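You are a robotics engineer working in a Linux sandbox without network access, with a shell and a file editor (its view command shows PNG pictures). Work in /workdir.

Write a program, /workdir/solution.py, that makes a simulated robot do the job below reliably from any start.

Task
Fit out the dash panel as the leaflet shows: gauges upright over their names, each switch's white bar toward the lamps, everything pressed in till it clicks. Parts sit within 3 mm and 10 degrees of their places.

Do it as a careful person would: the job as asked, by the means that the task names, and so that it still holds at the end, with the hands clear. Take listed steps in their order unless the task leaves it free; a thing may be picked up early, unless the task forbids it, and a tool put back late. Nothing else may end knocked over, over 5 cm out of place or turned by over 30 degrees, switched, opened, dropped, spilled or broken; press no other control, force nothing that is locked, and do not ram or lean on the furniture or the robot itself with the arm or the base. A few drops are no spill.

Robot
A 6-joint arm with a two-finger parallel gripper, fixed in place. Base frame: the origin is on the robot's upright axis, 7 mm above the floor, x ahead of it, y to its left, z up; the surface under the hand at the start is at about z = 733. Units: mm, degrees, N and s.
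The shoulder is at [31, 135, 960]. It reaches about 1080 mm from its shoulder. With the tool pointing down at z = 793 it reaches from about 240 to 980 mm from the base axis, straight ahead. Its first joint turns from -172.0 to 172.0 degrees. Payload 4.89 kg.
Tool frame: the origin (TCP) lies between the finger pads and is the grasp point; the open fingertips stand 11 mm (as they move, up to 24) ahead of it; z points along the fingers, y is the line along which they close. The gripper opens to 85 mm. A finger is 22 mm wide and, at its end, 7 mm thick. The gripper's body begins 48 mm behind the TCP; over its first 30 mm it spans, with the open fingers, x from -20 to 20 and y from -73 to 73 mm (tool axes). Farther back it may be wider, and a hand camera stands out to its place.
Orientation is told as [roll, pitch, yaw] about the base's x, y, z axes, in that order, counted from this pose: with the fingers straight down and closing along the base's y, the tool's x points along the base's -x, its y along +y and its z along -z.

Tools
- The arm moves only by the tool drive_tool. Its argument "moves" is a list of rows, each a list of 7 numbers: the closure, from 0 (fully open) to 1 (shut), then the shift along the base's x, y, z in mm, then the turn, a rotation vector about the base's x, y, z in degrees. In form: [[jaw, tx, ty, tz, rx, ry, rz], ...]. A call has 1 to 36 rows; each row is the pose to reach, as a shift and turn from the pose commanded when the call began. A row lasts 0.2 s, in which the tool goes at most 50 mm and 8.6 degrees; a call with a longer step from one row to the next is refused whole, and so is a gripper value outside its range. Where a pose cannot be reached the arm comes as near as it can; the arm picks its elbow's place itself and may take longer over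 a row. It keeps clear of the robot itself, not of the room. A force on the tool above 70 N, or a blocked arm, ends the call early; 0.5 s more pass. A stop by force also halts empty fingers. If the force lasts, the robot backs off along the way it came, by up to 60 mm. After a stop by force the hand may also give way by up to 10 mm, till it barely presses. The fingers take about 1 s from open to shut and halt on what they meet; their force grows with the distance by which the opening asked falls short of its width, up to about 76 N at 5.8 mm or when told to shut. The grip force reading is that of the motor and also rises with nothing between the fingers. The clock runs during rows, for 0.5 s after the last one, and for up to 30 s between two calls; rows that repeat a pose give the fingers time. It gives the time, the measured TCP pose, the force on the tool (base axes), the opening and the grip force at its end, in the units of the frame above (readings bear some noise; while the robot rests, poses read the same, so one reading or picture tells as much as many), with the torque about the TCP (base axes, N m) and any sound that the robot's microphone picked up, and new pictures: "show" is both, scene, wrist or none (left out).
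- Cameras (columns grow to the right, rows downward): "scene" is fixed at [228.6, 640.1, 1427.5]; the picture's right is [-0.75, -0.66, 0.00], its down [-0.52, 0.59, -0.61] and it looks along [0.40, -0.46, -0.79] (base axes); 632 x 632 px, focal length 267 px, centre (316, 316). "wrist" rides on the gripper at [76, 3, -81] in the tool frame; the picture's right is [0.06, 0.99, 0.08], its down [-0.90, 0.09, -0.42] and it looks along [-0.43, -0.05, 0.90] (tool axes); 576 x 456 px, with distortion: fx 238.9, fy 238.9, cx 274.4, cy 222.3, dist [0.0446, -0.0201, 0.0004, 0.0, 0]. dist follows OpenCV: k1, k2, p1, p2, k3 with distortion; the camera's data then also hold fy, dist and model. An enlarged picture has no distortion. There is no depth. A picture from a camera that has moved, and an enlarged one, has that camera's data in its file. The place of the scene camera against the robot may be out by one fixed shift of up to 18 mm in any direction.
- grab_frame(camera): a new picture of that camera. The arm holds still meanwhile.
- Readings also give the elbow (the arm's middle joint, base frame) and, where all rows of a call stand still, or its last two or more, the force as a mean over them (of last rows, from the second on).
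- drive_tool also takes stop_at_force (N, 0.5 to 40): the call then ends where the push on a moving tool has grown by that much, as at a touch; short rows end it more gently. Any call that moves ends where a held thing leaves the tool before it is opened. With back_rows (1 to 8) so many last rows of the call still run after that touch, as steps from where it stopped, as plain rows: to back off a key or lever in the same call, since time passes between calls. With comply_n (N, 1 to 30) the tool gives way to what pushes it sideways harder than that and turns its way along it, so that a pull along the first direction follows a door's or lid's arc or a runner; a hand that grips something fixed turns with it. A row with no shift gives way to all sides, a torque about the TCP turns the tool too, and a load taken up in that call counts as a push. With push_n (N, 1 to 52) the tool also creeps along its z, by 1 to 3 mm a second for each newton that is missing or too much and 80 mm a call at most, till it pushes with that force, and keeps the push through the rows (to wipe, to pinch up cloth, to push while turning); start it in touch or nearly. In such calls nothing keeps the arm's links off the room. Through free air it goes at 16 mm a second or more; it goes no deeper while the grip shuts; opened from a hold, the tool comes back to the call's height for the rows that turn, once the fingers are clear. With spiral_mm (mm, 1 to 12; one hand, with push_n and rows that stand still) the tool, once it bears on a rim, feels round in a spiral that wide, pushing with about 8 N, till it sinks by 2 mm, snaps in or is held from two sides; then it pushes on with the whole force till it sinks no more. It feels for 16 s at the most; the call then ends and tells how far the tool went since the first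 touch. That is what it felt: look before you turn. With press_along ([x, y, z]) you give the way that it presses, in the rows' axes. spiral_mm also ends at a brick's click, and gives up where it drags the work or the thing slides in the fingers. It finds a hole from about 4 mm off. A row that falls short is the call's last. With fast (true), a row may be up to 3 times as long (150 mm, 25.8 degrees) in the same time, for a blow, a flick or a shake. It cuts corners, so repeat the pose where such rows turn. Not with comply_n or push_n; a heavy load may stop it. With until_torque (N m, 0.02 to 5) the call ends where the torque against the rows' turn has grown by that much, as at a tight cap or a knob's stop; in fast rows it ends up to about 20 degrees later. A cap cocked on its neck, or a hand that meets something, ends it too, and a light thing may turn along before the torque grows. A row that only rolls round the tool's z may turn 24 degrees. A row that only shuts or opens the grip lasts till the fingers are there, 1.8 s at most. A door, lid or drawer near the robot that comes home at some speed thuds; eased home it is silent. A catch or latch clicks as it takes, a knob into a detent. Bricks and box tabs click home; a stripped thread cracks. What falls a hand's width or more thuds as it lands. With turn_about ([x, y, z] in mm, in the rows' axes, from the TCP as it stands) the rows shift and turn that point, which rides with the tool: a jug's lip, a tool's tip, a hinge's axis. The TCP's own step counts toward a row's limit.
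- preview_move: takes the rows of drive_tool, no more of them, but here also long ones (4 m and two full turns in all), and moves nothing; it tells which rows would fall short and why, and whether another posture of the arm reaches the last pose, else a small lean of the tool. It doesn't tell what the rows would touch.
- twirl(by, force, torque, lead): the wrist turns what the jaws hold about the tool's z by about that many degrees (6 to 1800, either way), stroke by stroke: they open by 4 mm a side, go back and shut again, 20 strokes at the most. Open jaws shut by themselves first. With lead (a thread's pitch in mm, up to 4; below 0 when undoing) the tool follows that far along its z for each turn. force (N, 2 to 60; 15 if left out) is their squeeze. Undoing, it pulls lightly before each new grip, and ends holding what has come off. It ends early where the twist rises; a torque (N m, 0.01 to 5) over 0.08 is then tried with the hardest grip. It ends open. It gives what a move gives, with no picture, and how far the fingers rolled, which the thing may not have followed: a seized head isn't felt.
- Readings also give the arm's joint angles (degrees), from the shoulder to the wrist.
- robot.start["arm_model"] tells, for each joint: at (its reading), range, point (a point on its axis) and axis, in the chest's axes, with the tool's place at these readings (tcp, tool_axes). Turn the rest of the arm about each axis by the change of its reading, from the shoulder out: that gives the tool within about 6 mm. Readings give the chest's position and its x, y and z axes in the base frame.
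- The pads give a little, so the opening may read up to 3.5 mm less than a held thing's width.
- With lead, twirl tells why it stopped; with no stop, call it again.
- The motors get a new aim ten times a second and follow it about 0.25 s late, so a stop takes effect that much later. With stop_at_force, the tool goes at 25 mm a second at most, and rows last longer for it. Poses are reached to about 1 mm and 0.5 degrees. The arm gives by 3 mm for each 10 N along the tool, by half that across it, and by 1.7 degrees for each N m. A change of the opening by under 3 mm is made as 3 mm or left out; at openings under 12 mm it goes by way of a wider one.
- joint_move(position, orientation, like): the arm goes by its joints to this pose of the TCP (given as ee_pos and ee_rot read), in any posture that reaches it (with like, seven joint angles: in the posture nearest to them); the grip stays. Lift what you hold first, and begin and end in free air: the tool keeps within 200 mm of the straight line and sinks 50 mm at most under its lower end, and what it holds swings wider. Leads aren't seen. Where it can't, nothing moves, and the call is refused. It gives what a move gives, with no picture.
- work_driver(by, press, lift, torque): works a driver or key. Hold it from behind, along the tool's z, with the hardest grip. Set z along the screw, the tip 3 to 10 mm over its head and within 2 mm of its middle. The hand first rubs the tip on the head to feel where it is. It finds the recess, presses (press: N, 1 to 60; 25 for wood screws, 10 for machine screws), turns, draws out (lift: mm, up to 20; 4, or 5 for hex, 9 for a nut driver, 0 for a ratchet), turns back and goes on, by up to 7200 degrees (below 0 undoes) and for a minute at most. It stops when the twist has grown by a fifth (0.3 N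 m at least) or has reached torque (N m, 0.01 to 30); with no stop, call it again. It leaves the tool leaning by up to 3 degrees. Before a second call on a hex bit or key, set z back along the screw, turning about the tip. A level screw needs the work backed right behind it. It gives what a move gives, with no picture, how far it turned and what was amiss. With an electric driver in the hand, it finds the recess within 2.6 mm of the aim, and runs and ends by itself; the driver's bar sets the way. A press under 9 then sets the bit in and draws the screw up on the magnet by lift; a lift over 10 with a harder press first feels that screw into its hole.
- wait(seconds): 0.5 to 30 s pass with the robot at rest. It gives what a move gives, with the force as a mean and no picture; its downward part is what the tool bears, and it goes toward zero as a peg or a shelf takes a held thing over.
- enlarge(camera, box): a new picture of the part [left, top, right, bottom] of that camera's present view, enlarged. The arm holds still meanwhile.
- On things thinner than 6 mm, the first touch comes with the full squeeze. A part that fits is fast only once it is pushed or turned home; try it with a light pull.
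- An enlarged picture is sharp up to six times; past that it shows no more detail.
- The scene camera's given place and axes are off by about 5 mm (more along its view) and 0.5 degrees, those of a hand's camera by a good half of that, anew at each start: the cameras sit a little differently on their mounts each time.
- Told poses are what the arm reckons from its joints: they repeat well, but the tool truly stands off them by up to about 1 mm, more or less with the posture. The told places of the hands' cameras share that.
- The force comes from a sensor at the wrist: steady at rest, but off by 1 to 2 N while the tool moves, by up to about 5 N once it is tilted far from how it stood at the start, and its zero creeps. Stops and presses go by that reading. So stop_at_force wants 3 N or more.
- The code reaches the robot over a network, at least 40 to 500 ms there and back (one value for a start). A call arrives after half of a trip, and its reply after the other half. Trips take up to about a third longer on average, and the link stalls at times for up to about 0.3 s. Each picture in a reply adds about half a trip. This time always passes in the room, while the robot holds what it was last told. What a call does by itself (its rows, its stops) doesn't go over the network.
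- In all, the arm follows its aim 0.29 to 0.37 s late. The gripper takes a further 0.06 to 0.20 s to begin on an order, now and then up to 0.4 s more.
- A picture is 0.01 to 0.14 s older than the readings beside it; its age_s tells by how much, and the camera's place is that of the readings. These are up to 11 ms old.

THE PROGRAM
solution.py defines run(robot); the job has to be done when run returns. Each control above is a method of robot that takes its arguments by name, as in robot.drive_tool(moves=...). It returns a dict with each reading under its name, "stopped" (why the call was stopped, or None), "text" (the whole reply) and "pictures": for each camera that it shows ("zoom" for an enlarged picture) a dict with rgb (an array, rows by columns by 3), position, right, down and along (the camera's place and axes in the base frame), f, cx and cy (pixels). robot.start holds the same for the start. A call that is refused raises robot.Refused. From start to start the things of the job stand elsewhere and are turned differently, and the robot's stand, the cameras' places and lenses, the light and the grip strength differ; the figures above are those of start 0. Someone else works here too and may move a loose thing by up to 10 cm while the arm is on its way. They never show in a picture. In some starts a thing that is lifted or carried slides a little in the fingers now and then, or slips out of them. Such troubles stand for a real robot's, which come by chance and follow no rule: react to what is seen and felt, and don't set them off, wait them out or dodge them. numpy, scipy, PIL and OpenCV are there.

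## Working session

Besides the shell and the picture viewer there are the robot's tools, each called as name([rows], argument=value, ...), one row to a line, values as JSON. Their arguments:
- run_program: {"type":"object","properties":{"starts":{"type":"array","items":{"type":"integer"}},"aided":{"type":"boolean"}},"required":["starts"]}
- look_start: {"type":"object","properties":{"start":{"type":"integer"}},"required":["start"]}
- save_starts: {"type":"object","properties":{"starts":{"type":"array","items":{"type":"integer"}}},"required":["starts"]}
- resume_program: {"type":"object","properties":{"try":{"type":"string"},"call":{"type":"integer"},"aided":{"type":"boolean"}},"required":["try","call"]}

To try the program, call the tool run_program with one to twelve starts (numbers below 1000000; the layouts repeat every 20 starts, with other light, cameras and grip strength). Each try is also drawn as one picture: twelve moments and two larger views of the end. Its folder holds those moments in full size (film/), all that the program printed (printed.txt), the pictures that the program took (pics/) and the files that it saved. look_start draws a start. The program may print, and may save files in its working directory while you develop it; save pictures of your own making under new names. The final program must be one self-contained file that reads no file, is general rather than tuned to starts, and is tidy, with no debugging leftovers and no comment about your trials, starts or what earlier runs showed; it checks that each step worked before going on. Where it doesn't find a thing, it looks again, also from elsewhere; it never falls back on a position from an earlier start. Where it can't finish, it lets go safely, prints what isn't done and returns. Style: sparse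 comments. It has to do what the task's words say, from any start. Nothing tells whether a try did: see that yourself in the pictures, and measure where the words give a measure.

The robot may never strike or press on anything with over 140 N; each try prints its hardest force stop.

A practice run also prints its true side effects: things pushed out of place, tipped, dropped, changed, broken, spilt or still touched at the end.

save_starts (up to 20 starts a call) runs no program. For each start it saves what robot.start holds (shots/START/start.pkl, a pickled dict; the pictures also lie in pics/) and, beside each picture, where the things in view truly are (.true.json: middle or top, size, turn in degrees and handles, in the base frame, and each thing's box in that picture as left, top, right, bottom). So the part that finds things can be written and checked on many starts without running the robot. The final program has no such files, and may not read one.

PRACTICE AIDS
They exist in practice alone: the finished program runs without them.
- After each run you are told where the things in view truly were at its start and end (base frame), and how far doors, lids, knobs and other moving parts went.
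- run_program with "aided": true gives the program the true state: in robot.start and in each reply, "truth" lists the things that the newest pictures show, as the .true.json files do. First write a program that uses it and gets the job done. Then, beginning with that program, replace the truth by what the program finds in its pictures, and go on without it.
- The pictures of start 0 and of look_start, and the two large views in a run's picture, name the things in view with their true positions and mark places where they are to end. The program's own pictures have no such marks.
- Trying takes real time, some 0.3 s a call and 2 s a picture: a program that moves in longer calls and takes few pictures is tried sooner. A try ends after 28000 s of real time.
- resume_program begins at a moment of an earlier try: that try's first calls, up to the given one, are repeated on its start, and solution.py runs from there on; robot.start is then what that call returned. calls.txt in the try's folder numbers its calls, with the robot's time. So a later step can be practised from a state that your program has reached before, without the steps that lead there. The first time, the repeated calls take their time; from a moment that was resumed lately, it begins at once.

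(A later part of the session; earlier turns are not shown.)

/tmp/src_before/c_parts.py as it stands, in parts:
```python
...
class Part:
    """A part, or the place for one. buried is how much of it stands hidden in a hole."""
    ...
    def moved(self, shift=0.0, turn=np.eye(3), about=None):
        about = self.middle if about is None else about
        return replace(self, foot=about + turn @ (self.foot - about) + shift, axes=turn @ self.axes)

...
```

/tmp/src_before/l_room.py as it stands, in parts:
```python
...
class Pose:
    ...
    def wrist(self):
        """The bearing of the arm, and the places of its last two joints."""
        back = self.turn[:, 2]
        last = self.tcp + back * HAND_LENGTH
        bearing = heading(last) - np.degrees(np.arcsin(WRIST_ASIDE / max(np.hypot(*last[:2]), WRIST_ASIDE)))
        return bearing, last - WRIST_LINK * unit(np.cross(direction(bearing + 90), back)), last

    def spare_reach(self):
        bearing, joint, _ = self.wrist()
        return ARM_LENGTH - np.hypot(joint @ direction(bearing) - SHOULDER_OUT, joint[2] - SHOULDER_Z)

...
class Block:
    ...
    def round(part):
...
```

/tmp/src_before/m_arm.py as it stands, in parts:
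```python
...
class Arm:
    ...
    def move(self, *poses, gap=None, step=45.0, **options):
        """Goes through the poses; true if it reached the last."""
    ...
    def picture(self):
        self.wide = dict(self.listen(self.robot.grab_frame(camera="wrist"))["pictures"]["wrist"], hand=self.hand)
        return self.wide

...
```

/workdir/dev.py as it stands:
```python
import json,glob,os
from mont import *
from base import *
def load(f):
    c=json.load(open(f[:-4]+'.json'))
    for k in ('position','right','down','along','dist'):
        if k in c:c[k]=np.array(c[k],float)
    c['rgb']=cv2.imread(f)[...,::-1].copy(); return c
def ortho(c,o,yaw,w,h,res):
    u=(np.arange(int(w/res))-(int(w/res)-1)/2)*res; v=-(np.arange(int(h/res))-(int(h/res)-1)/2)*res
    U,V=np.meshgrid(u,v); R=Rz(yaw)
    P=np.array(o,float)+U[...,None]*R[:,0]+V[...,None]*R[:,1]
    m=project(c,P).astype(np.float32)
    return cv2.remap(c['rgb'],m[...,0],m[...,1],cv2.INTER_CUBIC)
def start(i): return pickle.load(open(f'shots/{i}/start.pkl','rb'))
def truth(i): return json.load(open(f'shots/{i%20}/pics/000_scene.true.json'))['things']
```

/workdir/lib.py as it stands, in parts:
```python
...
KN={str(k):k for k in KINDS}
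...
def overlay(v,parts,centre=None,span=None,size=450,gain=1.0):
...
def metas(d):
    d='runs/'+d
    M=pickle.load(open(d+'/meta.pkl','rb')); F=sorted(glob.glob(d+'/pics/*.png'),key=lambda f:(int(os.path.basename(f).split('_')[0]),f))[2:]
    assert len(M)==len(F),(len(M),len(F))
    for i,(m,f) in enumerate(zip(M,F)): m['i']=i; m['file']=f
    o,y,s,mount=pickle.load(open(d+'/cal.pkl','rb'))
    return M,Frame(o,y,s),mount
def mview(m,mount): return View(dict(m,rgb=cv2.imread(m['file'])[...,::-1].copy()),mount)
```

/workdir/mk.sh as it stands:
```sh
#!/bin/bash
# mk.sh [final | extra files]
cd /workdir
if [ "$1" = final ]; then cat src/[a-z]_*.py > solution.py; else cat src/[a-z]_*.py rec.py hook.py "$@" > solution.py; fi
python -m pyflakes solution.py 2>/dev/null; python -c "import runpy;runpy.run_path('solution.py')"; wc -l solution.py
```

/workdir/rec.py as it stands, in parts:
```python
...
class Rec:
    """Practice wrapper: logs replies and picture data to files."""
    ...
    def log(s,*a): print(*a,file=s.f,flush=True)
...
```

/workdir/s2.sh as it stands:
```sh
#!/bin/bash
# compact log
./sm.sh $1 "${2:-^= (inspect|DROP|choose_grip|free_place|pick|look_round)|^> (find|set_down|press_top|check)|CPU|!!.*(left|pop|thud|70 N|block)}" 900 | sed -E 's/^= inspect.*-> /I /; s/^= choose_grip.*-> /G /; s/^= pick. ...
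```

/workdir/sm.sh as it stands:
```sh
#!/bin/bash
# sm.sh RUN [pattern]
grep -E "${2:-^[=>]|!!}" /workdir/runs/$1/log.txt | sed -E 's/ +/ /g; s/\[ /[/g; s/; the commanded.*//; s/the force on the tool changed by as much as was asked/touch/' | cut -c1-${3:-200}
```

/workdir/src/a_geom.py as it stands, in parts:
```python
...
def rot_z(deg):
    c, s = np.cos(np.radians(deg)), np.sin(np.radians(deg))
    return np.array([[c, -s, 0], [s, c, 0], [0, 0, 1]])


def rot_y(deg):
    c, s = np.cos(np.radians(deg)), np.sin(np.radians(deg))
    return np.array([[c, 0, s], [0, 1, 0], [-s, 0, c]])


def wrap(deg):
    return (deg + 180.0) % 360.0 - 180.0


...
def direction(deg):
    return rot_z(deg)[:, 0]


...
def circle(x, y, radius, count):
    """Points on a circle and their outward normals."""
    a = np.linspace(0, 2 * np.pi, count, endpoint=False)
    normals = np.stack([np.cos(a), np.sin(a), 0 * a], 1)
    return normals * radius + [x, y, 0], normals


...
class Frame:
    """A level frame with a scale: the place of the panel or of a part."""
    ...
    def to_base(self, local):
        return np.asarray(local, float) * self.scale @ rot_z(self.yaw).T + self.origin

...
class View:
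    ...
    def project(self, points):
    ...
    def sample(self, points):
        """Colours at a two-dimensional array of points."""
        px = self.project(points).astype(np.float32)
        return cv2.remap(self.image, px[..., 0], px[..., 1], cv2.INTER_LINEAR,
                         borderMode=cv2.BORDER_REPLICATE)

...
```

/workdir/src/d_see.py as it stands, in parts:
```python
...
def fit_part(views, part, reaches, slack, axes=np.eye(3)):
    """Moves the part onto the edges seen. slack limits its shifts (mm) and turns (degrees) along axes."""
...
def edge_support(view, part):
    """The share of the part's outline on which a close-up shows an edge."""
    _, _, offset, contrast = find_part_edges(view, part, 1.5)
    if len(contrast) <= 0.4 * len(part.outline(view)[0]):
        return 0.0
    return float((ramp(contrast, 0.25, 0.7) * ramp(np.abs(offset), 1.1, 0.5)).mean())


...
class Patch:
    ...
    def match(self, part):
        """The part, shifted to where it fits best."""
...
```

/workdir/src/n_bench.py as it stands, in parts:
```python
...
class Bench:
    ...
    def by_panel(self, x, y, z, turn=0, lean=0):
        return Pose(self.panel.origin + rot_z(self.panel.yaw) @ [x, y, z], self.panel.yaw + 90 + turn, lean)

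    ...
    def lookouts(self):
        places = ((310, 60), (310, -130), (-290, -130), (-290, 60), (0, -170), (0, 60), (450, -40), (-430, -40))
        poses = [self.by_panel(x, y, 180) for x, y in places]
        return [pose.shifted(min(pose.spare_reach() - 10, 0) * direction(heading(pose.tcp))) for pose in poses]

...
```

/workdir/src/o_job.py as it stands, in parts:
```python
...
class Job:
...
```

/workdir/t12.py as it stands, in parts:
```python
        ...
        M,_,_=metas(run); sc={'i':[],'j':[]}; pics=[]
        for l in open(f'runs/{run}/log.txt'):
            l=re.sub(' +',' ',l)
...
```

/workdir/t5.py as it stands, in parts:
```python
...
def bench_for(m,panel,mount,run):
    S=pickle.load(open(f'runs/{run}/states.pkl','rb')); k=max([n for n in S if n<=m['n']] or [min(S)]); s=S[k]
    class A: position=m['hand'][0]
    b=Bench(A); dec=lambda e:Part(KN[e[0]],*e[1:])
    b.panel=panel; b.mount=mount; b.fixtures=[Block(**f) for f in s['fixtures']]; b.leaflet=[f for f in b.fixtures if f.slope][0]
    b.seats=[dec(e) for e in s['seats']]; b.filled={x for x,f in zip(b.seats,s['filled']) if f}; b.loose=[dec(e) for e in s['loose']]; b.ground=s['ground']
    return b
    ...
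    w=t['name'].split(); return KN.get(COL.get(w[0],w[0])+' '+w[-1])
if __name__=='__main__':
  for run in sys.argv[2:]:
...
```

View /workdir/v/a.png

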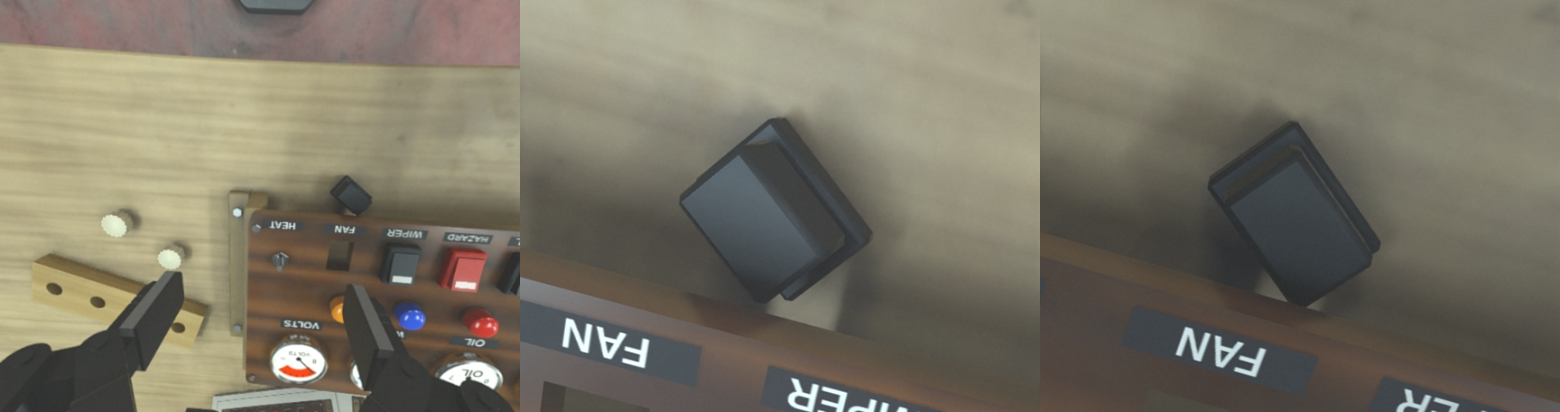

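```bash
cd /workdir && cat > t14.py <<'EOF'
from t5 import *
import re
def cases(runs):
    for run in runs:
        run=run.replace('runs/',''); M,panel,mount=metas(run)
        for l in open(f'runs/{run}/log.txt'):
            l=re.sub(' +',' ',l)
            if l.startswith(' # pic'): pic=int(l.split()[2])
            m=re.match(r'= follow_slide <(\w+ \w+) \[(.*?)\] y(\S+) t(\d+) s\S+ \| err \[(.*?)\] y(\S+) t(\d+)> (\S+) -> <\w+ \w+ \[(.*?)\] y(\S+) t(\d+) s\S+ \| err \[(.*?)\]',l)
            if m and int(m[4])<3:
                k=KN[m[1]]; c=np.array(m[2].split(),float); e=np.array(m[5].split(),float)
                p=Part(k,c,rot_z(float(m[3])),panel.scale); p=p.moved(c-p.middle)
                yield dict(run=run,pic=pic,m=M[pic],mount=mount,part=p,yaw=float(m[8]),true=c-e,tyaw=float(m[6]),ttilt=int(m[7]),err=e,dyaw=0 if k.round else wrap(float(m[3])-float(m[6])),
                           after=np.array(m[12].split(),float),ayaw=0 if k.round else wrap(float(m[10])-float(m[6])),atilt=int(m[11]))
if __name__=='__main__':
    n=0; ims=[]
    for c in cases(sys.argv[1:]):
        n+=1
        if np.linalg.norm(c['err'])>2.6 or abs(c['dyaw'])>2 or c['ttilt']>3 or np.linalg.norm(c['after'])>2.6 or abs(c['ayaw'])>2 or c['atilt']>3:
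            print(c['run'][-2:],c['pic'],c['part'].kind,'before',c['err'],c['dyaw'],'t',c['ttilt'],'after',c['after'],c['ayaw'],'t',c['atilt'])
            ims.append(overlay(mview(c['m'],c['mount']),[c['part']],c['part'].middle,c['part'].size*1.7,300))
    print(n); ims=ims[:15]; ims+=[0*ims[0]]*(-len(ims)%5)
    cv2.imwrite('v/a.png',np.vstack([np.hstack(ims[i:i+5]) for i in range(0,len(ims),5)])[...,::-1])
EOF
python t14.py runs/015_* runs/020_* runs/021_*
```

```text
19 20 green gauge before [0.  0.3 0.3] 0.0 t 0 after [0.  0.3 0.3] -3.0 t 0
19 61 black switch before [0.4 0.2 4.4] 1.0 t 1 after [-0.5  0.1  2.1] 1.0 t 2
23 30 red gauge before [-1.  -1.6 -0.8] -1.0 t 0 after [-1.  -1.6 -0.8] -3.0 t 0
24 20 green gauge before [-0.4 -0.6  0.4] 4.0 t 1 after [-0.4 -0.6  0.4] 0.0 t 0
24 25 blue gauge before [-1.1 -1.5  0.4] 3.0 t 0 after [-1.1 -1.5  0.4] 0.0 t 0
25 25 green gauge before [-4.7 -2.  -3.2] 2.0 t 16 after [ 1.   0.3 -1.8] 0.0 t 13
26 15 yellow gauge before [-1.3 -0.5 -0.1] -1.0 t 0 after [-1.3 -0.5 -0.1] -3.0 t 0
27 30 red gauge before [-0.9 -0.5  2.9] 4.0 t 0 after [-1.  -0.5  2.9] 0.0 t 0
28 105 black switch before [0.1 0.5 2.6] 1.0 t 1 after [0.1 0.5 2.6] 1.0 t 0
28 139 cream knob before [ 0.3  0.  -4.5] 0 t 2 after [ 1.2 -1.  -3.3] 0 t 2
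31 25 blue gauge before [ 0.  -0.2  1. ] 4.0 t 0 after [ 0.  -0.2  1. ] 1.0 t 0
31 31 red gauge before [-4.4  2.3 -1.3] 0.0 t 16 after [ 1.   0.4 -1.5] -1.0 t 13
33 20 green gauge before [-0.5  0.7  6.1] -7.0 t 0 after [-0.5  0.7  6.1] -6.0 t 0
34 15 yellow gauge before [-0.2 -0.   0.2] -1.0 t 0 after [-0.2 -0.   0.2] -3.0 t 0
334
```

View /workdir/v/a.png

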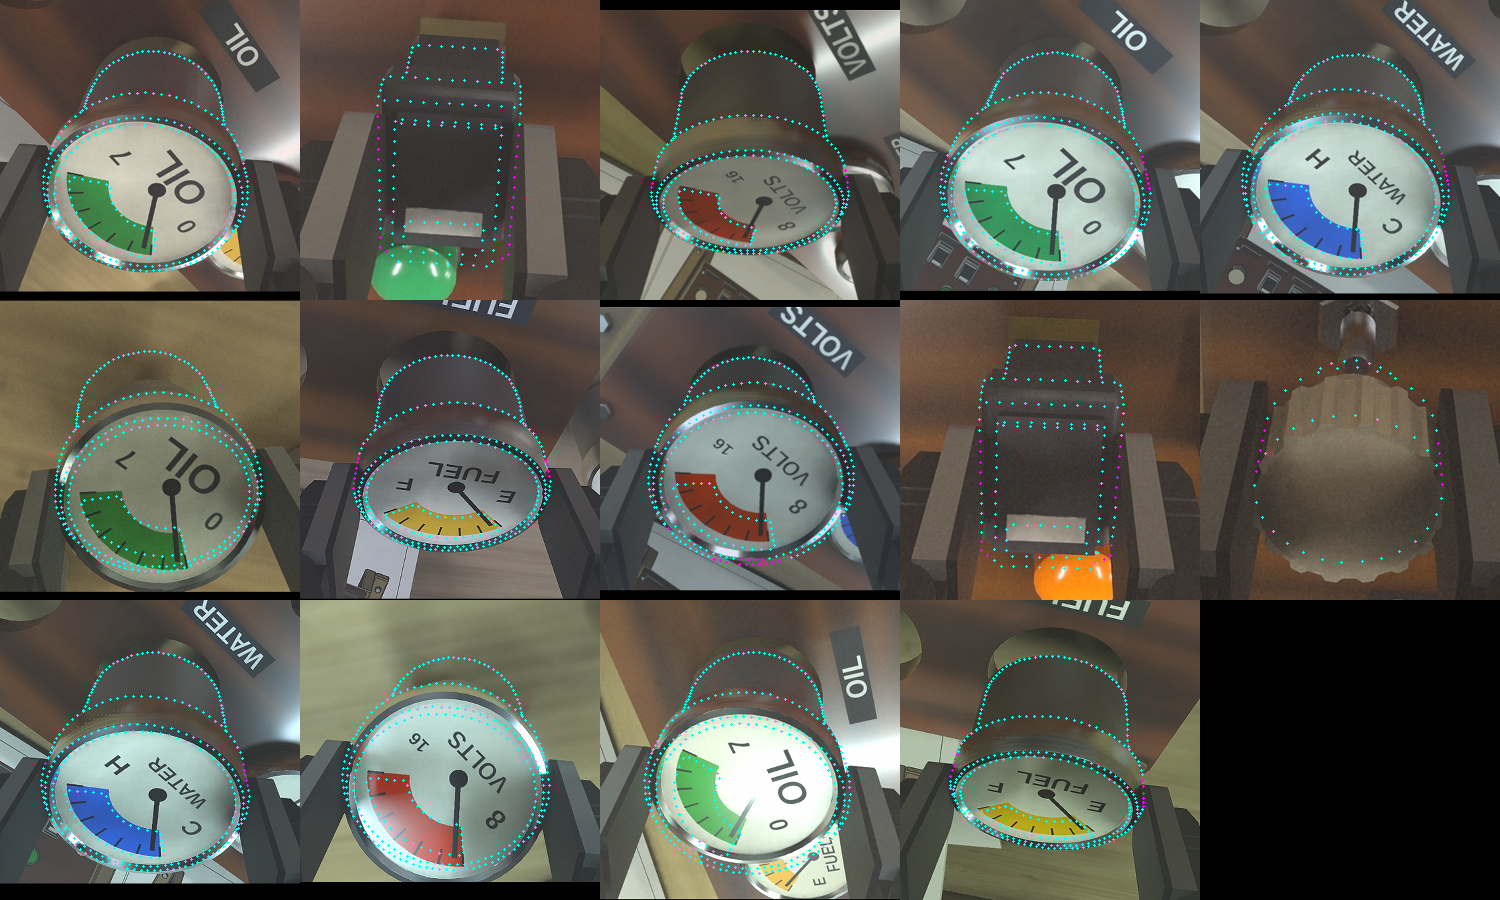

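```bash
cd /workdir && cat > t15.py <<'EOF'
from t14 import *
import collections
R=collections.defaultdict(list)
for c in cases(sys.argv[1:]):
    part=c['part']
    if part.kind.name!='gauge': continue
    view=mview(c['m'],c['mount']); axes=rot_z(c['yaw']); rolls=10
    still = fit_part([view], part, (1.2, 0.8), [0.4, 0.4, 0.4, 0, 0, rolls], axes)
    slid = [fit_part([view], part.moved(axes @ [x, 0, z], axes @ rot_y(tip) @ axes.T, part.head),
                     (3, 2, 1.2, 0.8), [2, 0.4, 2, 0, 6, rolls], axes)
            for x, z, tip in ((0, 0, 0), (4, 0, 0), (-4, 0, 0), (0, -5, 0), (0, 0, 12), (0, 0, -12))]
    best = max(slid, key=lambda p: edge_support(view, p))
    def roll(p):
        turns=np.arange(-24,24.1,0.5); z=p.kind.height
        def prof(end):
            pts=np.array([[direction(end+t)*r+[0,0,0] + rot_z(t)@[0,-5,z] for r in (15,16.5,18,19.5)] for t in turns])
            return view.sample(p.to_base(pts)).min(-1).mean(1)
        d=ndimage.gaussian_filter1d(prof(139)-prof(41),4,order=1)
        return turns[d.argmax()]
    e=[wrap(still.yaw-c['tyaw']),wrap(best.yaw-c['tyaw']),wrap(best.yaw+roll(best)-c['tyaw'])]
    s=[edge_support(view,still),edge_support(view,best)]
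    R['e'].append(e); R['s'].append(s); R['d'].append(np.r_[(best.middle-c['true'])@axes,best.tilt])
    if np.abs(e).max()>2.5 or s[1]>s[0]*1.12: print(c['run'][-2:],c['pic'],np.round(e,1),np.round(s,2),'err',c['err'],'->',(best.middle-c['true']).round(1),round(best.tilt),c['ttilt'])
E=np.array(R['e']); print(len(E),E.mean(0),E.std(0),np.percentile(R['s'],[0,10,50],axis=0),np.mean(R['d'],0),np.std(R['d'],0))
EOF
python t15.py runs/015_* runs/020_* runs/021_*
```

```text
t9 30 [-0.8 -1.1 -3.6] [0.75 0.73] err [-0.2 -1.   0.6] -> [ 0.5 -0.5  0.1] 1 0
15 20 [-0.6 -0.8 -5.8] [0.77 0.74] err [-0.4 -1.1 -0.1] -> [-0.3 -0.6 -0.9] 2 0
15 30 [-0.1 -0.3 -3.8] [0.75 0.76] err [-0.8 -1.1 -0.3] -> [ 0.2  0.  -2.5] 3 0
18 34 [-1.5 -0.7 -0.7] [0.69 0.79] err [-1.  -0.5 -0.4] -> [-1.2 -0.4 -1.1] 2 0
19 20 [-2.5 -2.3 -5.8] [0.71 0.74] err [0.  0.3 0.3] -> [-2.2 -2.5  1.7] 6 0
21 25 [-0.8  0.8 -1.2] [0.69 0.81] err [-1.4 -0.3 -0.4] -> [-0.2 -0.3 -1.6] 1 1
23 30 [-2.8 -5.3 -0.3] [0.78 0.78] err [-1.  -1.6 -0.8] -> [-0.9 -1.4 -1.7] 3 0
20 15 [-1.2 -3.  -0.5] [0.79 0.77] err [-0.5 -0.8  0.6] -> [ 1.1 -0.1 -0.5] 1 0
25 25 [ 0.6  0.3 -0.2] [0.48 0.75] err [-4.7 -2.  -3.2] -> [ 1.   0.3 -1.8] 13 16
26 15 [-2.7 -2.5 -1. ] [0.74 0.78] err [-1.3 -0.5 -0.1] -> [-0.5 -0.3 -1.6] 1 0
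27 30 [-0.3 -0.1 -0.1] [0.6  0.76] err [-0.9 -0.5  2.9] -> [-0.4 -0.4 -1.2] 0 0
28 15 [0.9 1.  3. ] [0.79 0.76] err [ 0.1  1.9 -1. ] -> [-0.2  0.7 -2.3] 3 0
28 25 [-1.   0.2 -0.8] [0.64 0.79] err [-1.   1.  -0.4] -> [ 0.4  0.6 -2.7] 1 1
29 24 [-2.1 -2.  -3.5] [0.74 0.76] err [-1.4 -1.2 -0. ] -> [-1.2 -0.9 -0.7] 0 1
29 34 [-1.2 -1.2 -5.7] [0.72 0.74] err [-1.5 -0.4 -0.4] -> [-0.7  0.2 -2.1] 2 0
30 24 [-0.1 -0.1 -5.6] [0.77 0.74] err [-0.8 -1.1 -0.3] -> [-0.3 -0.1 -0.7] 2 0
30 34 [-0.2 -0.3 -5.8] [0.75 0.75] err [-1.1 -1.  -0.3] -> [-0.5 -0.2 -1.6] 3 0
31 31 [-0.2 -0.9 -4.4] [0.44 0.77] err [-4.4  2.3 -1.3] -> [ 1.   0.4 -1.5] 13 16
32 30 [ 0.9  0.7 -4.3] [0.79 0.75] err [-0.2 -1.2 -0.1] -> [ 0.5 -0.2 -0.6] 2 1
33 20 [-6.2 -1.1 -2.1] [0.55 0.73] err [-0.5  0.7  6.1] -> [-0.2  0.9  0.3] 1 0
34 15 [-2.7 -2.1 -0.1] [0.71 0.8 ] err [-0.2 -0.   0.2] -> [-0.9 -0.2 -0.3] 1 0
92 [-0.44 -0.36 -0.85] [1.08 0.94 1.66] [[0.44 0.71]
 [0.71 0.73]
 [0.76 0.77]] [-0.37  0.08 -1.01  1.06] [0.7  0.39 0.83 2.05]
```

```bash
cd /workdir && cat > t15.py <<'EOF'
from t14 import *
import collections
R=collections.defaultdict(list)
for c in cases(sys.argv[1:]):
    part=c['part']
    if part.kind.name=='gauge': continue
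    view=mview(c['m'],c['mount']); axes=rot_z(c['yaw']); rolls=0
    still = fit_part([view], part, (1.2, 0.8), [0.4, 0.4, 0.4, 0, 0, rolls], axes)
    slid = [fit_part([view], part.moved(axes @ [x, 0, z], axes @ rot_y(tip) @ axes.T, part.head),
                     (3, 2, 1.2, 0.8), [2, 0.4, 2, 0, 6, rolls], axes)
            for x, z, tip in ((0, 0, 0), (4, 0, 0), (-4, 0, 0), (0, -5, 0), (0, 0, 12), (0, 0, -12))]
    best = max(slid, key=lambda p: edge_support(view, p))
    s=[edge_support(view,still),edge_support(view,best)]
    R[part.kind.name].append(np.r_[s,(part.middle-c['true'])@axes,(best.middle-c['true'])@axes,best.tilt])
    if s[1]>s[0]+0.08 or np.linalg.norm(c['err'])>2.5: print(c['run'][-2:],c['pic'],part.kind,np.round(s,2),'err',(c['err']@axes).round(1),'->',((best.middle-c['true'])@axes).round(1),round(best.tilt),c['ttilt'])
for k,v in R.items(): print(k,len(v),np.mean(v,0),np.std(v,0))
EOF
python t15.py runs/015_* runs/020_* runs/021_*
```

```text
10 39 green lamp [0.83 0.97] err [-1.   0.5  0. ] -> [-0.9  0.5  0.9] 2 0
10 44 red lamp [0.81 0.89] err [-0.6 -0.1  0.6] -> [-0.5 -0.1  1.5] 2 2
10 54 orange lamp [0.81 0.98] err [-1.4  0.2  0.2] -> [-1.2  0.2  1.5] 2 0
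10 94 cream knob [0.77 0.9 ] err [ 0.2 -0.  -0.7] -> [ 0.6 -0.  -0.1] 2 0
t9 35 green lamp [0.88 0.96] err [-0.4 -1.   0.6] -> [-0.3 -1.1  1.4] 2 0
t9 40 red lamp [0.83 0.96] err [-0.1 -0.7  0.3] -> [ 0.1 -0.7  1.2] 2 0
t9 45 blue lamp [0.82 0.93] err [ 0.  -1.3  0.8] -> [ 0.1 -1.3  1.8] 2 0
t9 50 orange lamp [0.89 0.97] err [-0.7 -1.2  0.5] -> [-0.6 -1.2  1.2] 3 1
15 45 blue lamp [0.84 0.94] err [-0.5  0.4  0.5] -> [-0.5  0.4  1.4] 3 0
15 50 orange lamp [0.78 0.86] err [ 0.  -0.4 -0.4] -> [-0.1 -0.4  0.4] 2 0
15 76 black switch [0.71 0.84] err [-0.4 -0.5 -0.2] -> [ 1.5 -0.4 -1.3] 3 0
15 86 cream knob [0.84 0.93] err [ 0.3  0.  -0.8] -> [-1.2 -0.   0.8] 2 0
16 35 green lamp [0.87 0.95] err [-0.   0.4  0.4] -> [-0.2  0.4  1.3] 2 0
16 45 blue lamp [0.84 0.96] err [-0.7  0.5  0.2] -> [-0.5  0.4  1.2] 3 0
16 50 orange lamp [0.78 0.95] err [-0.7  0.8  0.5] -> [-0.5  0.7  1.7] 3 0
17 35 green lamp [0.84 0.98] err [-1.   0.6  0.3] -> [-1.   0.7  1.3] 3 0
17 45 blue lamp [0.87 0.96] err [-0.6  0.1 -0.3] -> [-0.8  0.1  0.8] 3 1
19 35 green lamp [0.79 0.94] err [-0.6  0.   0.8] -> [-0.5 -0.1  1.9] 2 1
19 61 black switch [0.46 0.79] err [0.4 0.2 4.4] -> [-0.5  0.2  2.1] 2 1
21 40 red lamp [0.83 0.92] err [-0.8  0.2 -0.3] -> [-0.7  0.1  0.2] 2 0
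21 72 black switch [0.75 0.84] err [-0.6  0.4 -0.6] -> [ 0.3  0.2 -1.1] 3 0
22 45 blue lamp [0.8  0.89] err [-0.4  0.6 -0.3] -> [-0.9  0.5  0.2] 2 0
22 65 black switch [0.8  0.89] err [-0.1 -0.2 -0.7] -> [ 0.6 -0.  -0.8] 2 1
23 35 green lamp [0.79 0.9 ] err [-0.2  0.5 -0.4] -> [-1.1  0.4  0. ] 2 0
20 35 green lamp [0.79 0.97] err [-0.4 -0.1  0.7] -> [-0.5  0.   1.9] 2 0
20 45 blue lamp [0.8  0.97] err [-0.9  0.1  0.9] -> [-0.9  0.1  2.1] 2 0
20 50 orange lamp [0.87 0.96] err [0.  0.3 0.9] -> [-0.   0.4  1.7] 2 0
20 59 black switch [0.68 0.84] err [ 0.6 -0.   0.6] -> [1.4 0.3 0.9] 2 0
24 35 green lamp [0.84 0.96] err [-1.   0.2  0.3] -> [-1.2  0.1  1.5] 3 0
24 40 red lamp [0.84 0.95] err [-0.9 -0.3  0. ] -> [-0.8 -0.3  1.1] 2 0
24 45 blue lamp [0.77 0.95] err [-1.  -0.4 -0.1] -> [-0.9 -0.5  1.5] 2 0
24 50 orange lamp [0.8  0.95] err [-0.9 -0.2  0. ] -> [-0.9 -0.2  1.1] 3 0
25 45 green lamp [0.81 0.91] err [-0.4  0.2 -0.2] -> [-0.7  0.3  0.7] 3 0
25 50 red lamp [0.77 0.94] err [-1.   0.2 -0.3] -> [-0.8  0.3  0.8] 2 0
25 69 black switch [0.74 0.86] err [-0.7  0.4 -0.3] -> [ 1.3  0.2 -1.7] 3 0
25 74 black switch [0.8  0.88] err [-0.2  0.1  0.1] -> [ 0.3  0.2 -0.5] 2 1
27 35 green lamp [0.76 0.85] err [-0.9 -0.  -0.4] -> [-0.8 -0.1  0.6] 2 0
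27 45 blue lamp [0.78 0.86] err [-0.9 -0.1  0.3] -> [-0.8 -0.2  1.4] 2 0
28 60 green lamp [0.81 0.91] err [-0.7  0.6 -0.5] -> [-1.   0.6  0.5] 3 1
28 75 orange lamp [0.81 0.95] err [-1.   0.5 -0.8] -> [-1.   0.5  0.4] 2 0
28 105 black switch [0.66 0.84] err [-0.3  0.4  2.6] -> [ 0.3  0.3 -1.7] 0 1
28 129 cream knob [0.79 0.9 ] err [ 0.4  0.6 -0.2] -> [-1.3  0.7  0. ] 11 1
28 139 cream knob [0.52 0.83] err [ 0.2  0.2 -4.5] -> [ 1.5  0.3 -3.3] 2 2
29 44 red lamp [0.75 0.84] err [-1.2 -0.1  0.1] -> [-1.5 -0.4  0.2] 3 0
29 53 blue lamp [0.85 0.93] err [-1.4 -0.2 -0.5] -> [-1.6 -0.5  0.4] 3 1
29 82 black switch [0.54 0.82] err [-0.8 -0.3  2.3] -> [-1.4 -0.5  0.1] 2 0
29 92 cream knob [0.78 0.91] err [-0.1 -0.4 -0.5] -> [-2.  -0.5  0.8] 1 0
30 39 green lamp [0.86 0.96] err [-0.7 -0.4  0.2] -> [-0.5 -0.5  1.2] 2 0
30 44 red lamp [0.74 0.95] err [-1.2  0.  -0.7] -> [-0.7  0.   0.4] 2 0
31 41 green lamp [0.85 0.95] err [-0.3  0.9  0.4] -> [-0.7  1.   1.4] 2 0
31 46 red lamp [0.81 0.89] err [-0.4  0.6  0.6] -> [-0.4  0.7  1.6] 2 0
31 56 orange lamp [0.77 0.9 ] err [-0.7  0.3  0.9] -> [-0.5  0.4  1.9] 2 1
32 35 green lamp [0.87 0.96] err [0.2 0.1 0.1] -> [0.1 0.1 1. ] 2 0
32 45 blue lamp [0.79 0.9 ] err [ 0.3  0.1 -0.2] -> [0.5 0.2 0.4] 3 0
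32 50 orange lamp [0.88 0.97] err [-0.8  0.2  0.8] -> [-0.7  0.2  1.5] 2 0
32 59 black switch [0.77 0.86] err [-0.1 -0.4  0.2] -> [ 1.4 -0.3 -1. ] 3 1
33 35 green lamp [0.79 0.92] err [0.3 1.1 0.6] -> [0.4 1.1 1.6] 3 0
33 40 red lamp [0.7  0.91] err [-0.3  0.6  0.1] -> [0.2 0.6 1.4] 2 1
33 79 black switch [0.74 0.89] err [0.3 1.1 0.2] -> [ 2.4  1.  -1. ] 3 1
34 35 green lamp [0.85 0.94] err [-0.9 -0.6  0.2] -> [-0.8 -0.7  1.2] 2 0
34 45 blue lamp [0.82 0.91] err [-1.   0.5 -0.5] -> [-0.8  0.4  0.6] 3 0
34 50 orange lamp [0.83 0.91] err [-0.3  0.5  0.1] -> [-0.6  0.3  0.9] 3 1
lamp 88 [ 0.83  0.92 -0.61  0.11  0.09 -0.67  0.08  0.96  2.47] [0.04 0.04 0.47 0.47 0.51 0.57 0.47 0.57 1.53]
switch 109 [ 0.82  0.86  0.18  0.09 -0.14  0.63  0.06 -0.6   1.8 ] [0.07 0.04 0.51 0.42 0.78 0.83 0.43 0.77 1.36]
knob 45 [ 0.87  0.89  0.05  0.1  -0.62  0.06  0.12 -0.51  1.82] [0.07 0.04 0.46 0.45 0.78 0.91 0.45 0.9  2.21]
```

```bash
cd /workdir && ./s2.sh 021_start28 '^= (inspect|choose_grip|free_place|pick|look_round)|^> (find|set_down)|!!.*(left|pop|thud|70 N|block|reach)' 150 | awk '/left the tool/{p=30} p>0{print; p--}' | head -64; grep -B8 -A10 "heard: pop" runs/021_start32/log.txt | sed -E 's/ +/ /g; s/; the commanded.*//' | cut -c1-160
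```

```text
#97 stopped in row 2: the held thing left the tool
P True
> find red gauge
L [<301 -648 767] y-60 t84 s0.27 | err [-584 -495 5.4] y-135 t0>, <408 -651 774] y75 t145 s0.22 | err [-476 -498 12.1] y-135 t0>, <578 -390 844] y-105
I None
I None
I None
L [<705 -648 774] y-60 t115 s0.23 | err [-180 -495 12.9] y-135 t0>, <448 -579 845] y30 t115 s0.20 | err [-436 -426 83.5] y-135 t0>, <424 -524 845] y15
I None
I None
I None
L [<508 -399 845] y-60 t115 s0.22 | err [-376 -246 83.5] y-135 t0>, <463 -430 845] y-60 t115 s0.21 | err [-421 -277 83.5] y-135 t0>, <410 -655 767] y4
I None
I None
I None
L [<884 -151 761] y-135 t0 s0.70 | err [-0.1 1.5 -0.3] y-135 t0>]
I <884 -153 761] y-134 t0 s0.73 | err [-0.9 0. -0.3] y-135 t0>
G [Pose([884 -153 793] y-4 l0), 9.01]
P True
> find green lamp
L [<448 -756 766 ] y0 t0 s0.49 | err [1.5 -0.3 -1. ] y-168 t0>]
I <447 -755 766 ] y0 t0 s0.80 | err [0.2 0.7 -1. ] y-168 t0>
G [Pose([447 -755 793] y270 l0), 9.37]
P True
> find red lamp
L [<374 -835 766 ] y0 t0 s0.42 | err [0.7 -1. -1. ] y87 t0>]
I <374 -833 766 ] y0 t0 s0.80 | err [0.5 0.6 -1. ] y87 t0>
G [Pose([374 -833 793] y270 l0), 9.47]
P True
> find blue lamp
#380 stopped in row 8: the held thing left the tool
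> find cream knob
L [<708 -174 748] y0 t0 s0.53>, <841 -318 752] y135 t150 s0.50>, <611 -319 822 ] y-30 t84 s0.16>]
I <839 -319 749] y-180 t178 s0.76>
G [Pose([839 -319 763] y-27 l0), -6.27]
P True
> set_down 
G [Pose([346 -616 765] y285 l29), -5.96]
G [Pose([345 -616 765] y290 l29), -5.89]
G [Pose([345 -616 765] y295 l29), -5.99]
G [Pose([346 -615 765] y285 l29), -5.95]
G [Pose([345 -616 765] y290 l29), -5.84]
G [Pose([773 -242 763] y340 l0), -6.35]
G [Pose([294 -695 765] y285 l29), -5.83]
G [Pose([345 -616 765] y290 l29), -5.84]
G [Pose([344 -616 765] y295 l29), -5.97]
G [Pose([322 -634 765] y285 l29), -5.92]
G [Pose([322 -635 765] y-70 l29), -5.93]
G [Pose([323 -634 765] y-80 l29), -6.02]
G [Pose([322 -634 765] y-75 l29), -5.92]
G [Pose([322 -635 765] y-70 l29), -5.93]
G [Pose([345 -616 765] y-65 l29), -5.99]
G [Pose([346 -616 765] y285 l29), -5.96]
G [Pose([345 -616 765] y290 l29), -5.89]
G [Pose([345 -616 765] y295 l29), -5.99]
= free_place -> Pose([348 -622 763] y300 l-0)
> find cream knob
L [<348 -621 748] y0 t0 s0.35 | err [1.1 2.3 -1.1] y-39 t180>]
I <347 -623 749 ] y-180 t179 s0.68 | err [0.7 0.6 -1. ] y-39 t180>
G [Pose([344 -616 765] y-67 l29), -5.96]
 # 79 167.5 move<carry<insert [779.4, 119.9, 869.3] [-0.2, -7.8, -52.7] F [0.3, 0.2, -0.7] g 55.5 86.7
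 # pic 25 close_up<close_up<carry<insert
= follow_slide <blue gauge [779.8 119.4 832.6] y-93 t0 s0.81 | err [-0.2 0.4 -0.4] y-93 t0> -52.73 -> <blue gauge [779.8 119.4 832.6] y-93 t0 s0.81 | err [-0.2 
 # 81 169.3 move<settle<insert [778.5, 119.5, 866.0] [0.3, -8.0, -53.3] F [0.3, -0.5, -0.6] g 55.5 86.0
 # 82 170.4 move<settle<insert [779.8, 118.8, 865.7] [0.3, -8.0, -53.2] F [0.0, -0.1, -0.9] g 55.5 86.5
 # 83 171.6 move<settle<insert [778.7, 119.7, 864.8] [-0.3, -8.3, -52.7] F [0.4, 0.1, -1.3] g 55.5 86.0
 # 84 175.6 shift<insert<handle [778.6, 119.8, 824.2] [-0.3, -8.2, -52.7] F [-0.1, 0.4, 1.5] g 55.5 86.7 !!stopped in row 15: the force on the tool changed by a
 # 85 177.6 shift<push<insert [778.1, 120.1, 822.0] [-0.6, -8.3, -52.4] F [-2.89, 0.46, 9.59] g 55.5 88.7 !!heard: snap
 # 86 178.7 shift<insert<handle [777.9, 119.5, 821.0] [-0.3, -8.2, -52.6] F [-1.6, -0.3, 5.2] g 55.5 86.1 !!heard: pop
 # 87 181.1 set_gap<let_go<insert [777.9, 119.5, 821.0] [-0.2, -8.2, -52.7] F [-0.28, 0.08, 0.39] g 63.5 0.0 !!heard: snap
 # 88 182.7 shift<let_go<insert [778.7, 120.0, 859.4] [-0.2, -8.2, -52.7] F [0.7, 0.2, 0.0] g 63.5 0.1
STATE 88
> find red gauge
 # 89 186.5 move<travel<find [656.5, 542.5, 898.1] [-0.3, 0.0, 36.1] F [-0.3, -0.2, 0.0] g 85.2 0.1
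 # pic 26 picture<look_round<find
= look_round red gauge -> [<red gauge [680.9 501.3 757.2] y-105 t0 s0.73 | err [-0.1 2.3 0.2] y-102 t0>]
 # pic 27 close_up<close_up<inspect<find
 # 92 190.6 move<travel<inspect [716.1, 464.1, 898.8] [0.2, -0.2, 36.0] F [-0.4, 0.3, 0.1] g 85.2 0.1
 # pic 28 close_up<close_up<inspect<find
```

```bash
cd /workdir && for n in 96 97 98 99 414 415 416 417 450 451; do grep "^  # $n " runs/021_start28/log.txt; done | sed -E 's/ +/ /g; s/; the commanded.*//; s/approached as far.*shoulder//' | cut -c1-200;  for n in 436 437 438 530 531 532 533; do grep "^  # $n " runs/021_start24/log.txt; done | sed -E 's/ +/ /g; s/; the commanded.*//; s/approached as far.*shoulder//' | cut -c1-200
cat > t9.py <<'EOF'
from t5 import *
M,panel,mount=metas('021_start24'); b=bench_for(M[90],panel,mount,'021_start24')
for p in b.lookouts(): print(p,p.spare_reach())
ims=[]
for run,idx in (('021_start24',(6,9)),('021_start28',(1,6,9,10))):
    M,panel,mount=metas(run)
    for i in idx: ims.append(cv2.imread(M[i]['file']))
cv2.imwrite('v/a.png',np.vstack([np.hstack(ims[:3]),np.hstack(ims[3:])]))
EOF
python t9.py
```

```text
 # 96 207.8 set_gap<pick [887.5, -146.6, 794.6] [-0.2, -0.2, -8.6] F [-0.04, -0.64, -0.12] g 62.0 21.1
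 # 97 209.2 shift<pick [887.5, -146.2, 808.7] [-0.2, -0.2, -8.6] F [0.3, -0.3, -1.0] g 43.2 0.5 !!stopped in row 2: the held thing left the tool
 # 98 217.2 move<carry<insert [536.3, -578.7, 875.5] [0.0, -0.2, -10.9] F [0.7, -0.1, -0.4] g 0.0 16.8
 # 99 220.2 shift<holding<carry<insert [536.6, -578.8, 905.5] [0.0, -0.1, -10.9] F [0.14, -0.53, -0.99] g 0.0 17.1
 # 414 837.7 set_gap<set_down<handle [345.4, -637.2, 759.5] [-0.2, 59.7, -100.1] F [0.78, -2.04, 0.54] g 40.8 0.1
 # 415 839.5 shift<set_down<handle [344.8, -636.0, 809.7] [-0.2, 59.6, -100.1] F [0.2, -1.6, -0.2] g 40.8 0.0
 # 416 841.1 move<travel<find [344.6, -635.0, 830.2] [0.0, 59.5, -100.1] F [-0.4, -1.6, -1.1] g 84.8 0.1 !!out of reach, ); short by 11.0 mm and 0.0 degrees)
 # 417 843.6 move<travel<find [344.7, -634.9, 903.6] [0.0, -0.2, -100.1] F [0.5, -0.8, -1.2] g 84.8 0.0
 # 450 896.8 shift<set_down<handle [348.2, -630.9, 810.6] [-0.3, 53.5, -80.5] F [-1.0, -1.8, 0.2] g 41.2 0.1
 # 451 898.4 move<travel<find [348.3, -630.4, 821.3] [-0.2, 53.4, -80.5] F [0.1, -1.4, -0.1] g 85.2 0.0 !!out of reach, ); short by 21.0 mm and 0.0 degrees)
 # 437 1004.5 move<travel<find [670.9, 633.7, 992.4] [0.2, 0.0, 0.3] F [0.9, 0.0, -0.1] g 84.8 0.1 !!out of reach, ); short by 6.0 mm and 0.0 degrees)
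 # 530 1242.5 move<travel<find [671.2, 633.5, 991.8] [-0.2, -0.4, 0.4] F [0.4, 0.1, 0.3] g 85.3 0.1 !!out of reach, ); short by 6.0 mm and 0.0 degrees)
 # 531 1243.8 move<travel<find [671.3, 633.0, 992.0] [0.0, 0.0, 0.3] F [0.7, 0.1, 0.4] g 84.8 0.1
 # 532 1245.2 move<travel<find [670.6, 634.9, 992.1] [0.3, -0.1, 0.3] F [0.6, -0.3, -0.3] g 85.3 0.1 !!out of reach, ); short by 5.0 mm and 0.0 degrees)
Pose(tcp=array([788.67, -88.21, 992.37]), yaw=np.float64(0.3148538851755234), lean=0) 135.05735230966548
Pose(tcp=array([598.68, -89.25, 992.37]), yaw=np.float64(0.3148538851755234), lean=0) 304.3260011087191
Pose(tcp=array([595.38, 510.74, 992.37]), yaw=np.float64(0.3148538851755234), lean=0) 143.53589033299215
Pose(tcp=array([776.99, 506.31, 992.37]), yaw=np.float64(0.3148538851755234), lean=0) 9.49174293917656
Pose(tcp=array([556.97, 220.52, 992.37]), yaw=np.float64(0.3148538851755234), lean=0) 309.70687776302253
Pose(tcp=array([786.97, 221.78, 992.37]), yaw=np.float64(0.3148538851755234), lean=0) 112.73453056523306
Pose(tcp=array([ 689.44, -228.76,  992.37]), yaw=np.float64(0.3148538851755234), lean=0) 196.75750404341522
Pose(tcp=array([672.21, 639.44, 992.37]), yaw=np.float64(0.3148538851755234), lean=0) 9.139943322984436
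```

View /workdir/v/a.png

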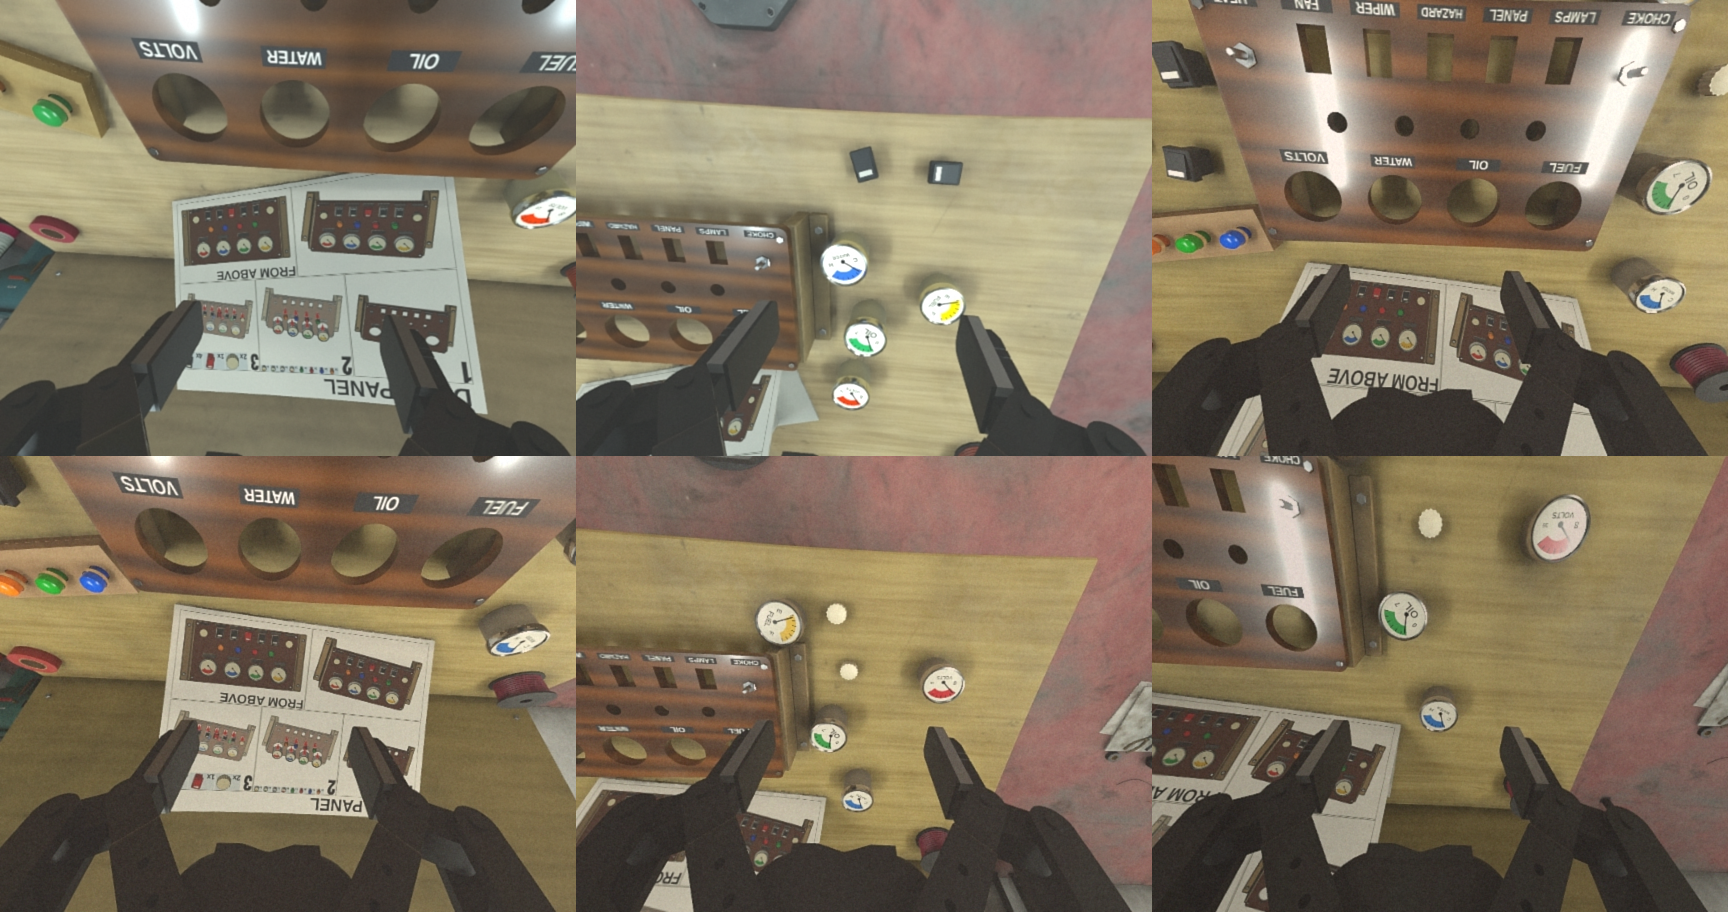

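```bash
cd /workdir; python -c "
from lib import *
for s in (0,8):
    a=start(s)['arm_model']; print(a if s==0 else a['joints'][0] if 'joints' in a else '', start(s)['chest position'], start(s)['chest axes'])
"; cat > x1.py <<'EOF'

def run(robot):
    R=Rec(robot); j=Job(R); b=j.bench
    b.panel=Frame(np.array([726.97,221.45,812.37]),-89.685,1.0809)
    pickle.dump((b.panel.origin,b.panel.yaw,b.panel.scale,np.array([2.97,2.62,-4.06,0.19,-0.2,-0.19])),open('cal.pkl','wb'))
    for st in ((60,-190,70,0,50),(150,-180,70,0,50),(-130,-180,70,0,50)):
        j.arm.move(b.by_panel(*st),gap=85); j.arm.picture()
EOF
./mk.sh x1.py
```

```text
{'at': [12.3, -2.83, 0.0, 100.3, 97.53, 90.0, 12.31], 'range': [[-170.0, 170.0], [-95.0, 112.0], [0.0, 0.0], [2.0, 164.0], [-66.0, 273.0], [-170.0, 170.0], [-175.0, 175.0]], 'point': [[60.0, 0.0, 0.0], [30.6, 134.8, 0.0], [30.6, 134.8, 0.0], [38.0, 2.4, 424.5], [417.8, 85.2, 373.5], [390.7, 209.3, 373.5], [488.5, 230.6, 273.7]], 'axis': [[0.0, 0.0, 1.0], [-0.2131, 0.977, 0.0], [0.0, 0.0, 0.0], [-0.2131, 0.977, 0.0], [0.2131, -0.977, 0.0], [-0.977, -0.2131, -0.0011], [0.0011, 0.0002, -1.0]], 'slides': [False, False, False, False, False, False, False], 'tcp': [488.7, 230.6, 131.6], 'tool_axes': [[-1.0, 0.0002, -0.0011], [0.0002, 1.0, 0.0002], [0.0011, 0.0002, -1.0]]} [0.1, 0.1, 960.0] [[1.0, 0.0, 0.0], [0.0, 1.0, 0.0], [0.0, 0.0, 1.0]]
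 [0.1, -0.1, 959.9] [[1.0, 0.0, 0.0], [0.0, 1.0, 0.0], [0.0, 0.0, 1.0]]
1662 solution.py
```

resume_program(try="021_start24", call=400, aided=true)

```text
start 24: the program ran to its end; ended at 869 s after 6 calls; force stops 0; side effects: none; picture: runs/022_start24/film.png
truly, at the start (base frame, mm): fuel gauge middle [727.0, 601.0, 763.0], turned -27.0 degrees; oil gauge middle [783.0, 498.0, 770.0], turned -117.0 degrees; water gauge middle [671.0, 466.0, 767.0], turned -73.0 degrees; volts gauge middle [906.0, 478.0, 765.0], turned -104.0 degrees; green warning lamp middle [816.0, -62.0, 769.0], turned 127.0 degrees; red warning lamp middle [764.0, -216.0, 769.0], turned -130.0 degrees; blue warning lamp middle [781.0, -164.0, 769.0], turned -114.0 degrees; orange warning lamp middle [799.0, -113.0, 769.0], turned 146.0 degrees; black rocker switch middle [611.0, -210.0, 759.0], turned -31.0 degrees; black rocker switch middle [552.0, 581.0, 759.0], turned 180.0 degrees; red rocker switch middle [613.0, -83.0, 759.0], turned -83.0 degrees; black rocker switch middle [554.0, 40.0, 759.0], turned -84.0 degrees; black rocker switch middle [548.0, 486.0, 759.0], turned -72.0 degrees; cream knob middle [709.0, -65.0, 753.0], turned -95.0 degrees; cream knob middle [668.0, -124.0, 753.0], turned -71.0 degrees
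truly, at the end (base frame, mm): fuel gauge middle [780.0, 348.0, 802.0], turned -90.0 degrees; oil gauge middle [781.0, 264.0, 796.0], turned -89.0 degrees; water gauge middle [781.0, 180.0, 798.0], turned -89.0 degrees; volts gauge middle [782.0, 96.0, 800.0], turned -89.0 degrees; green warning lamp middle [706.0, 312.0, 811.0], turned 98.0 degrees; red warning lamp middle [706.0, 252.0, 811.0], turned -70.0 degrees; blue warning lamp middle [707.0, 191.0, 811.0], turned -130.0 degrees; orange warning lamp middle [707.0, 131.0, 811.0], turned 177.0 degrees; black rocker switch middle [654.0, 320.0, 810.0], turned -90.0 degrees; black rocker switch middle [654.0, 271.0, 810.0], turned -90.0 degrees; red rocker switch middle [655.0, 221.0, 810.0], turned -89.0 degrees; black rocker switch middle [614.0, 139.0, 757.0], turned 143.0 degrees; black rocker switch middle [655.0, 171.0, 810.0], turned -90.0 degrees
```

```bash
cd /workdir && ls runs/022_start24/pics | tail -8; cat > t9.py <<'EOF'
from lib import *
M=pickle.load(open('runs/022_start24/meta.pkl','rb')); F=sorted(glob.glob('runs/022_start24/pics/*wrist.png'))[-3:]
o,y,s,mount=pickle.load(open('runs/022_start24/cal.pkl','rb')); panel=Frame(o,y,s)
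M2,_,_=metas('021_start24')
for m,f in zip(M,F): m['file']=f
def box(im,v,lo,hi,col):
    for a in itertools.product((0,1),repeat=3):
        for k in range(3):
            if a[k]==0:
                b=list(a); b[k]=1
                P=np.linspace(np.where(a,hi,lo),np.where(b,hi,lo),40)
                for q in v.project(panel.to_base(P))*1.5+0.25: cv2.circle(im,tuple(np.round(q).astype(int)),0,col,-1)
ims=[]
for m in M[1:]+[M2[84],M2[7]]:
    v=mview(m,mount); im=cv2.resize(v.rgb,None,fx=1.5,fy=1.5,interpolation=cv2.INTER_CUBIC)
    box(im,v,[-170,-100,-8],[170,100,0],(0,255,255))
    for sg in(-1,1):
        box(im,v,[sg*158,-100,-66],[sg*180,100,-8],(255,0,255)); box(im,v,[sg*180,-100,-66],[sg*202,100,-56],(0,255,0))
    ims.append(im)
cv2.imwrite('v/a.png',np.vstack([np.hstack(ims[:2]),np.hstack(ims[2:])])[...,::-1])
EOF
python t9.py
```

```text
454_wrist.json
454_wrist.png
456_wrist.json
456_wrist.png
458_wrist.json
458_wrist.png
```

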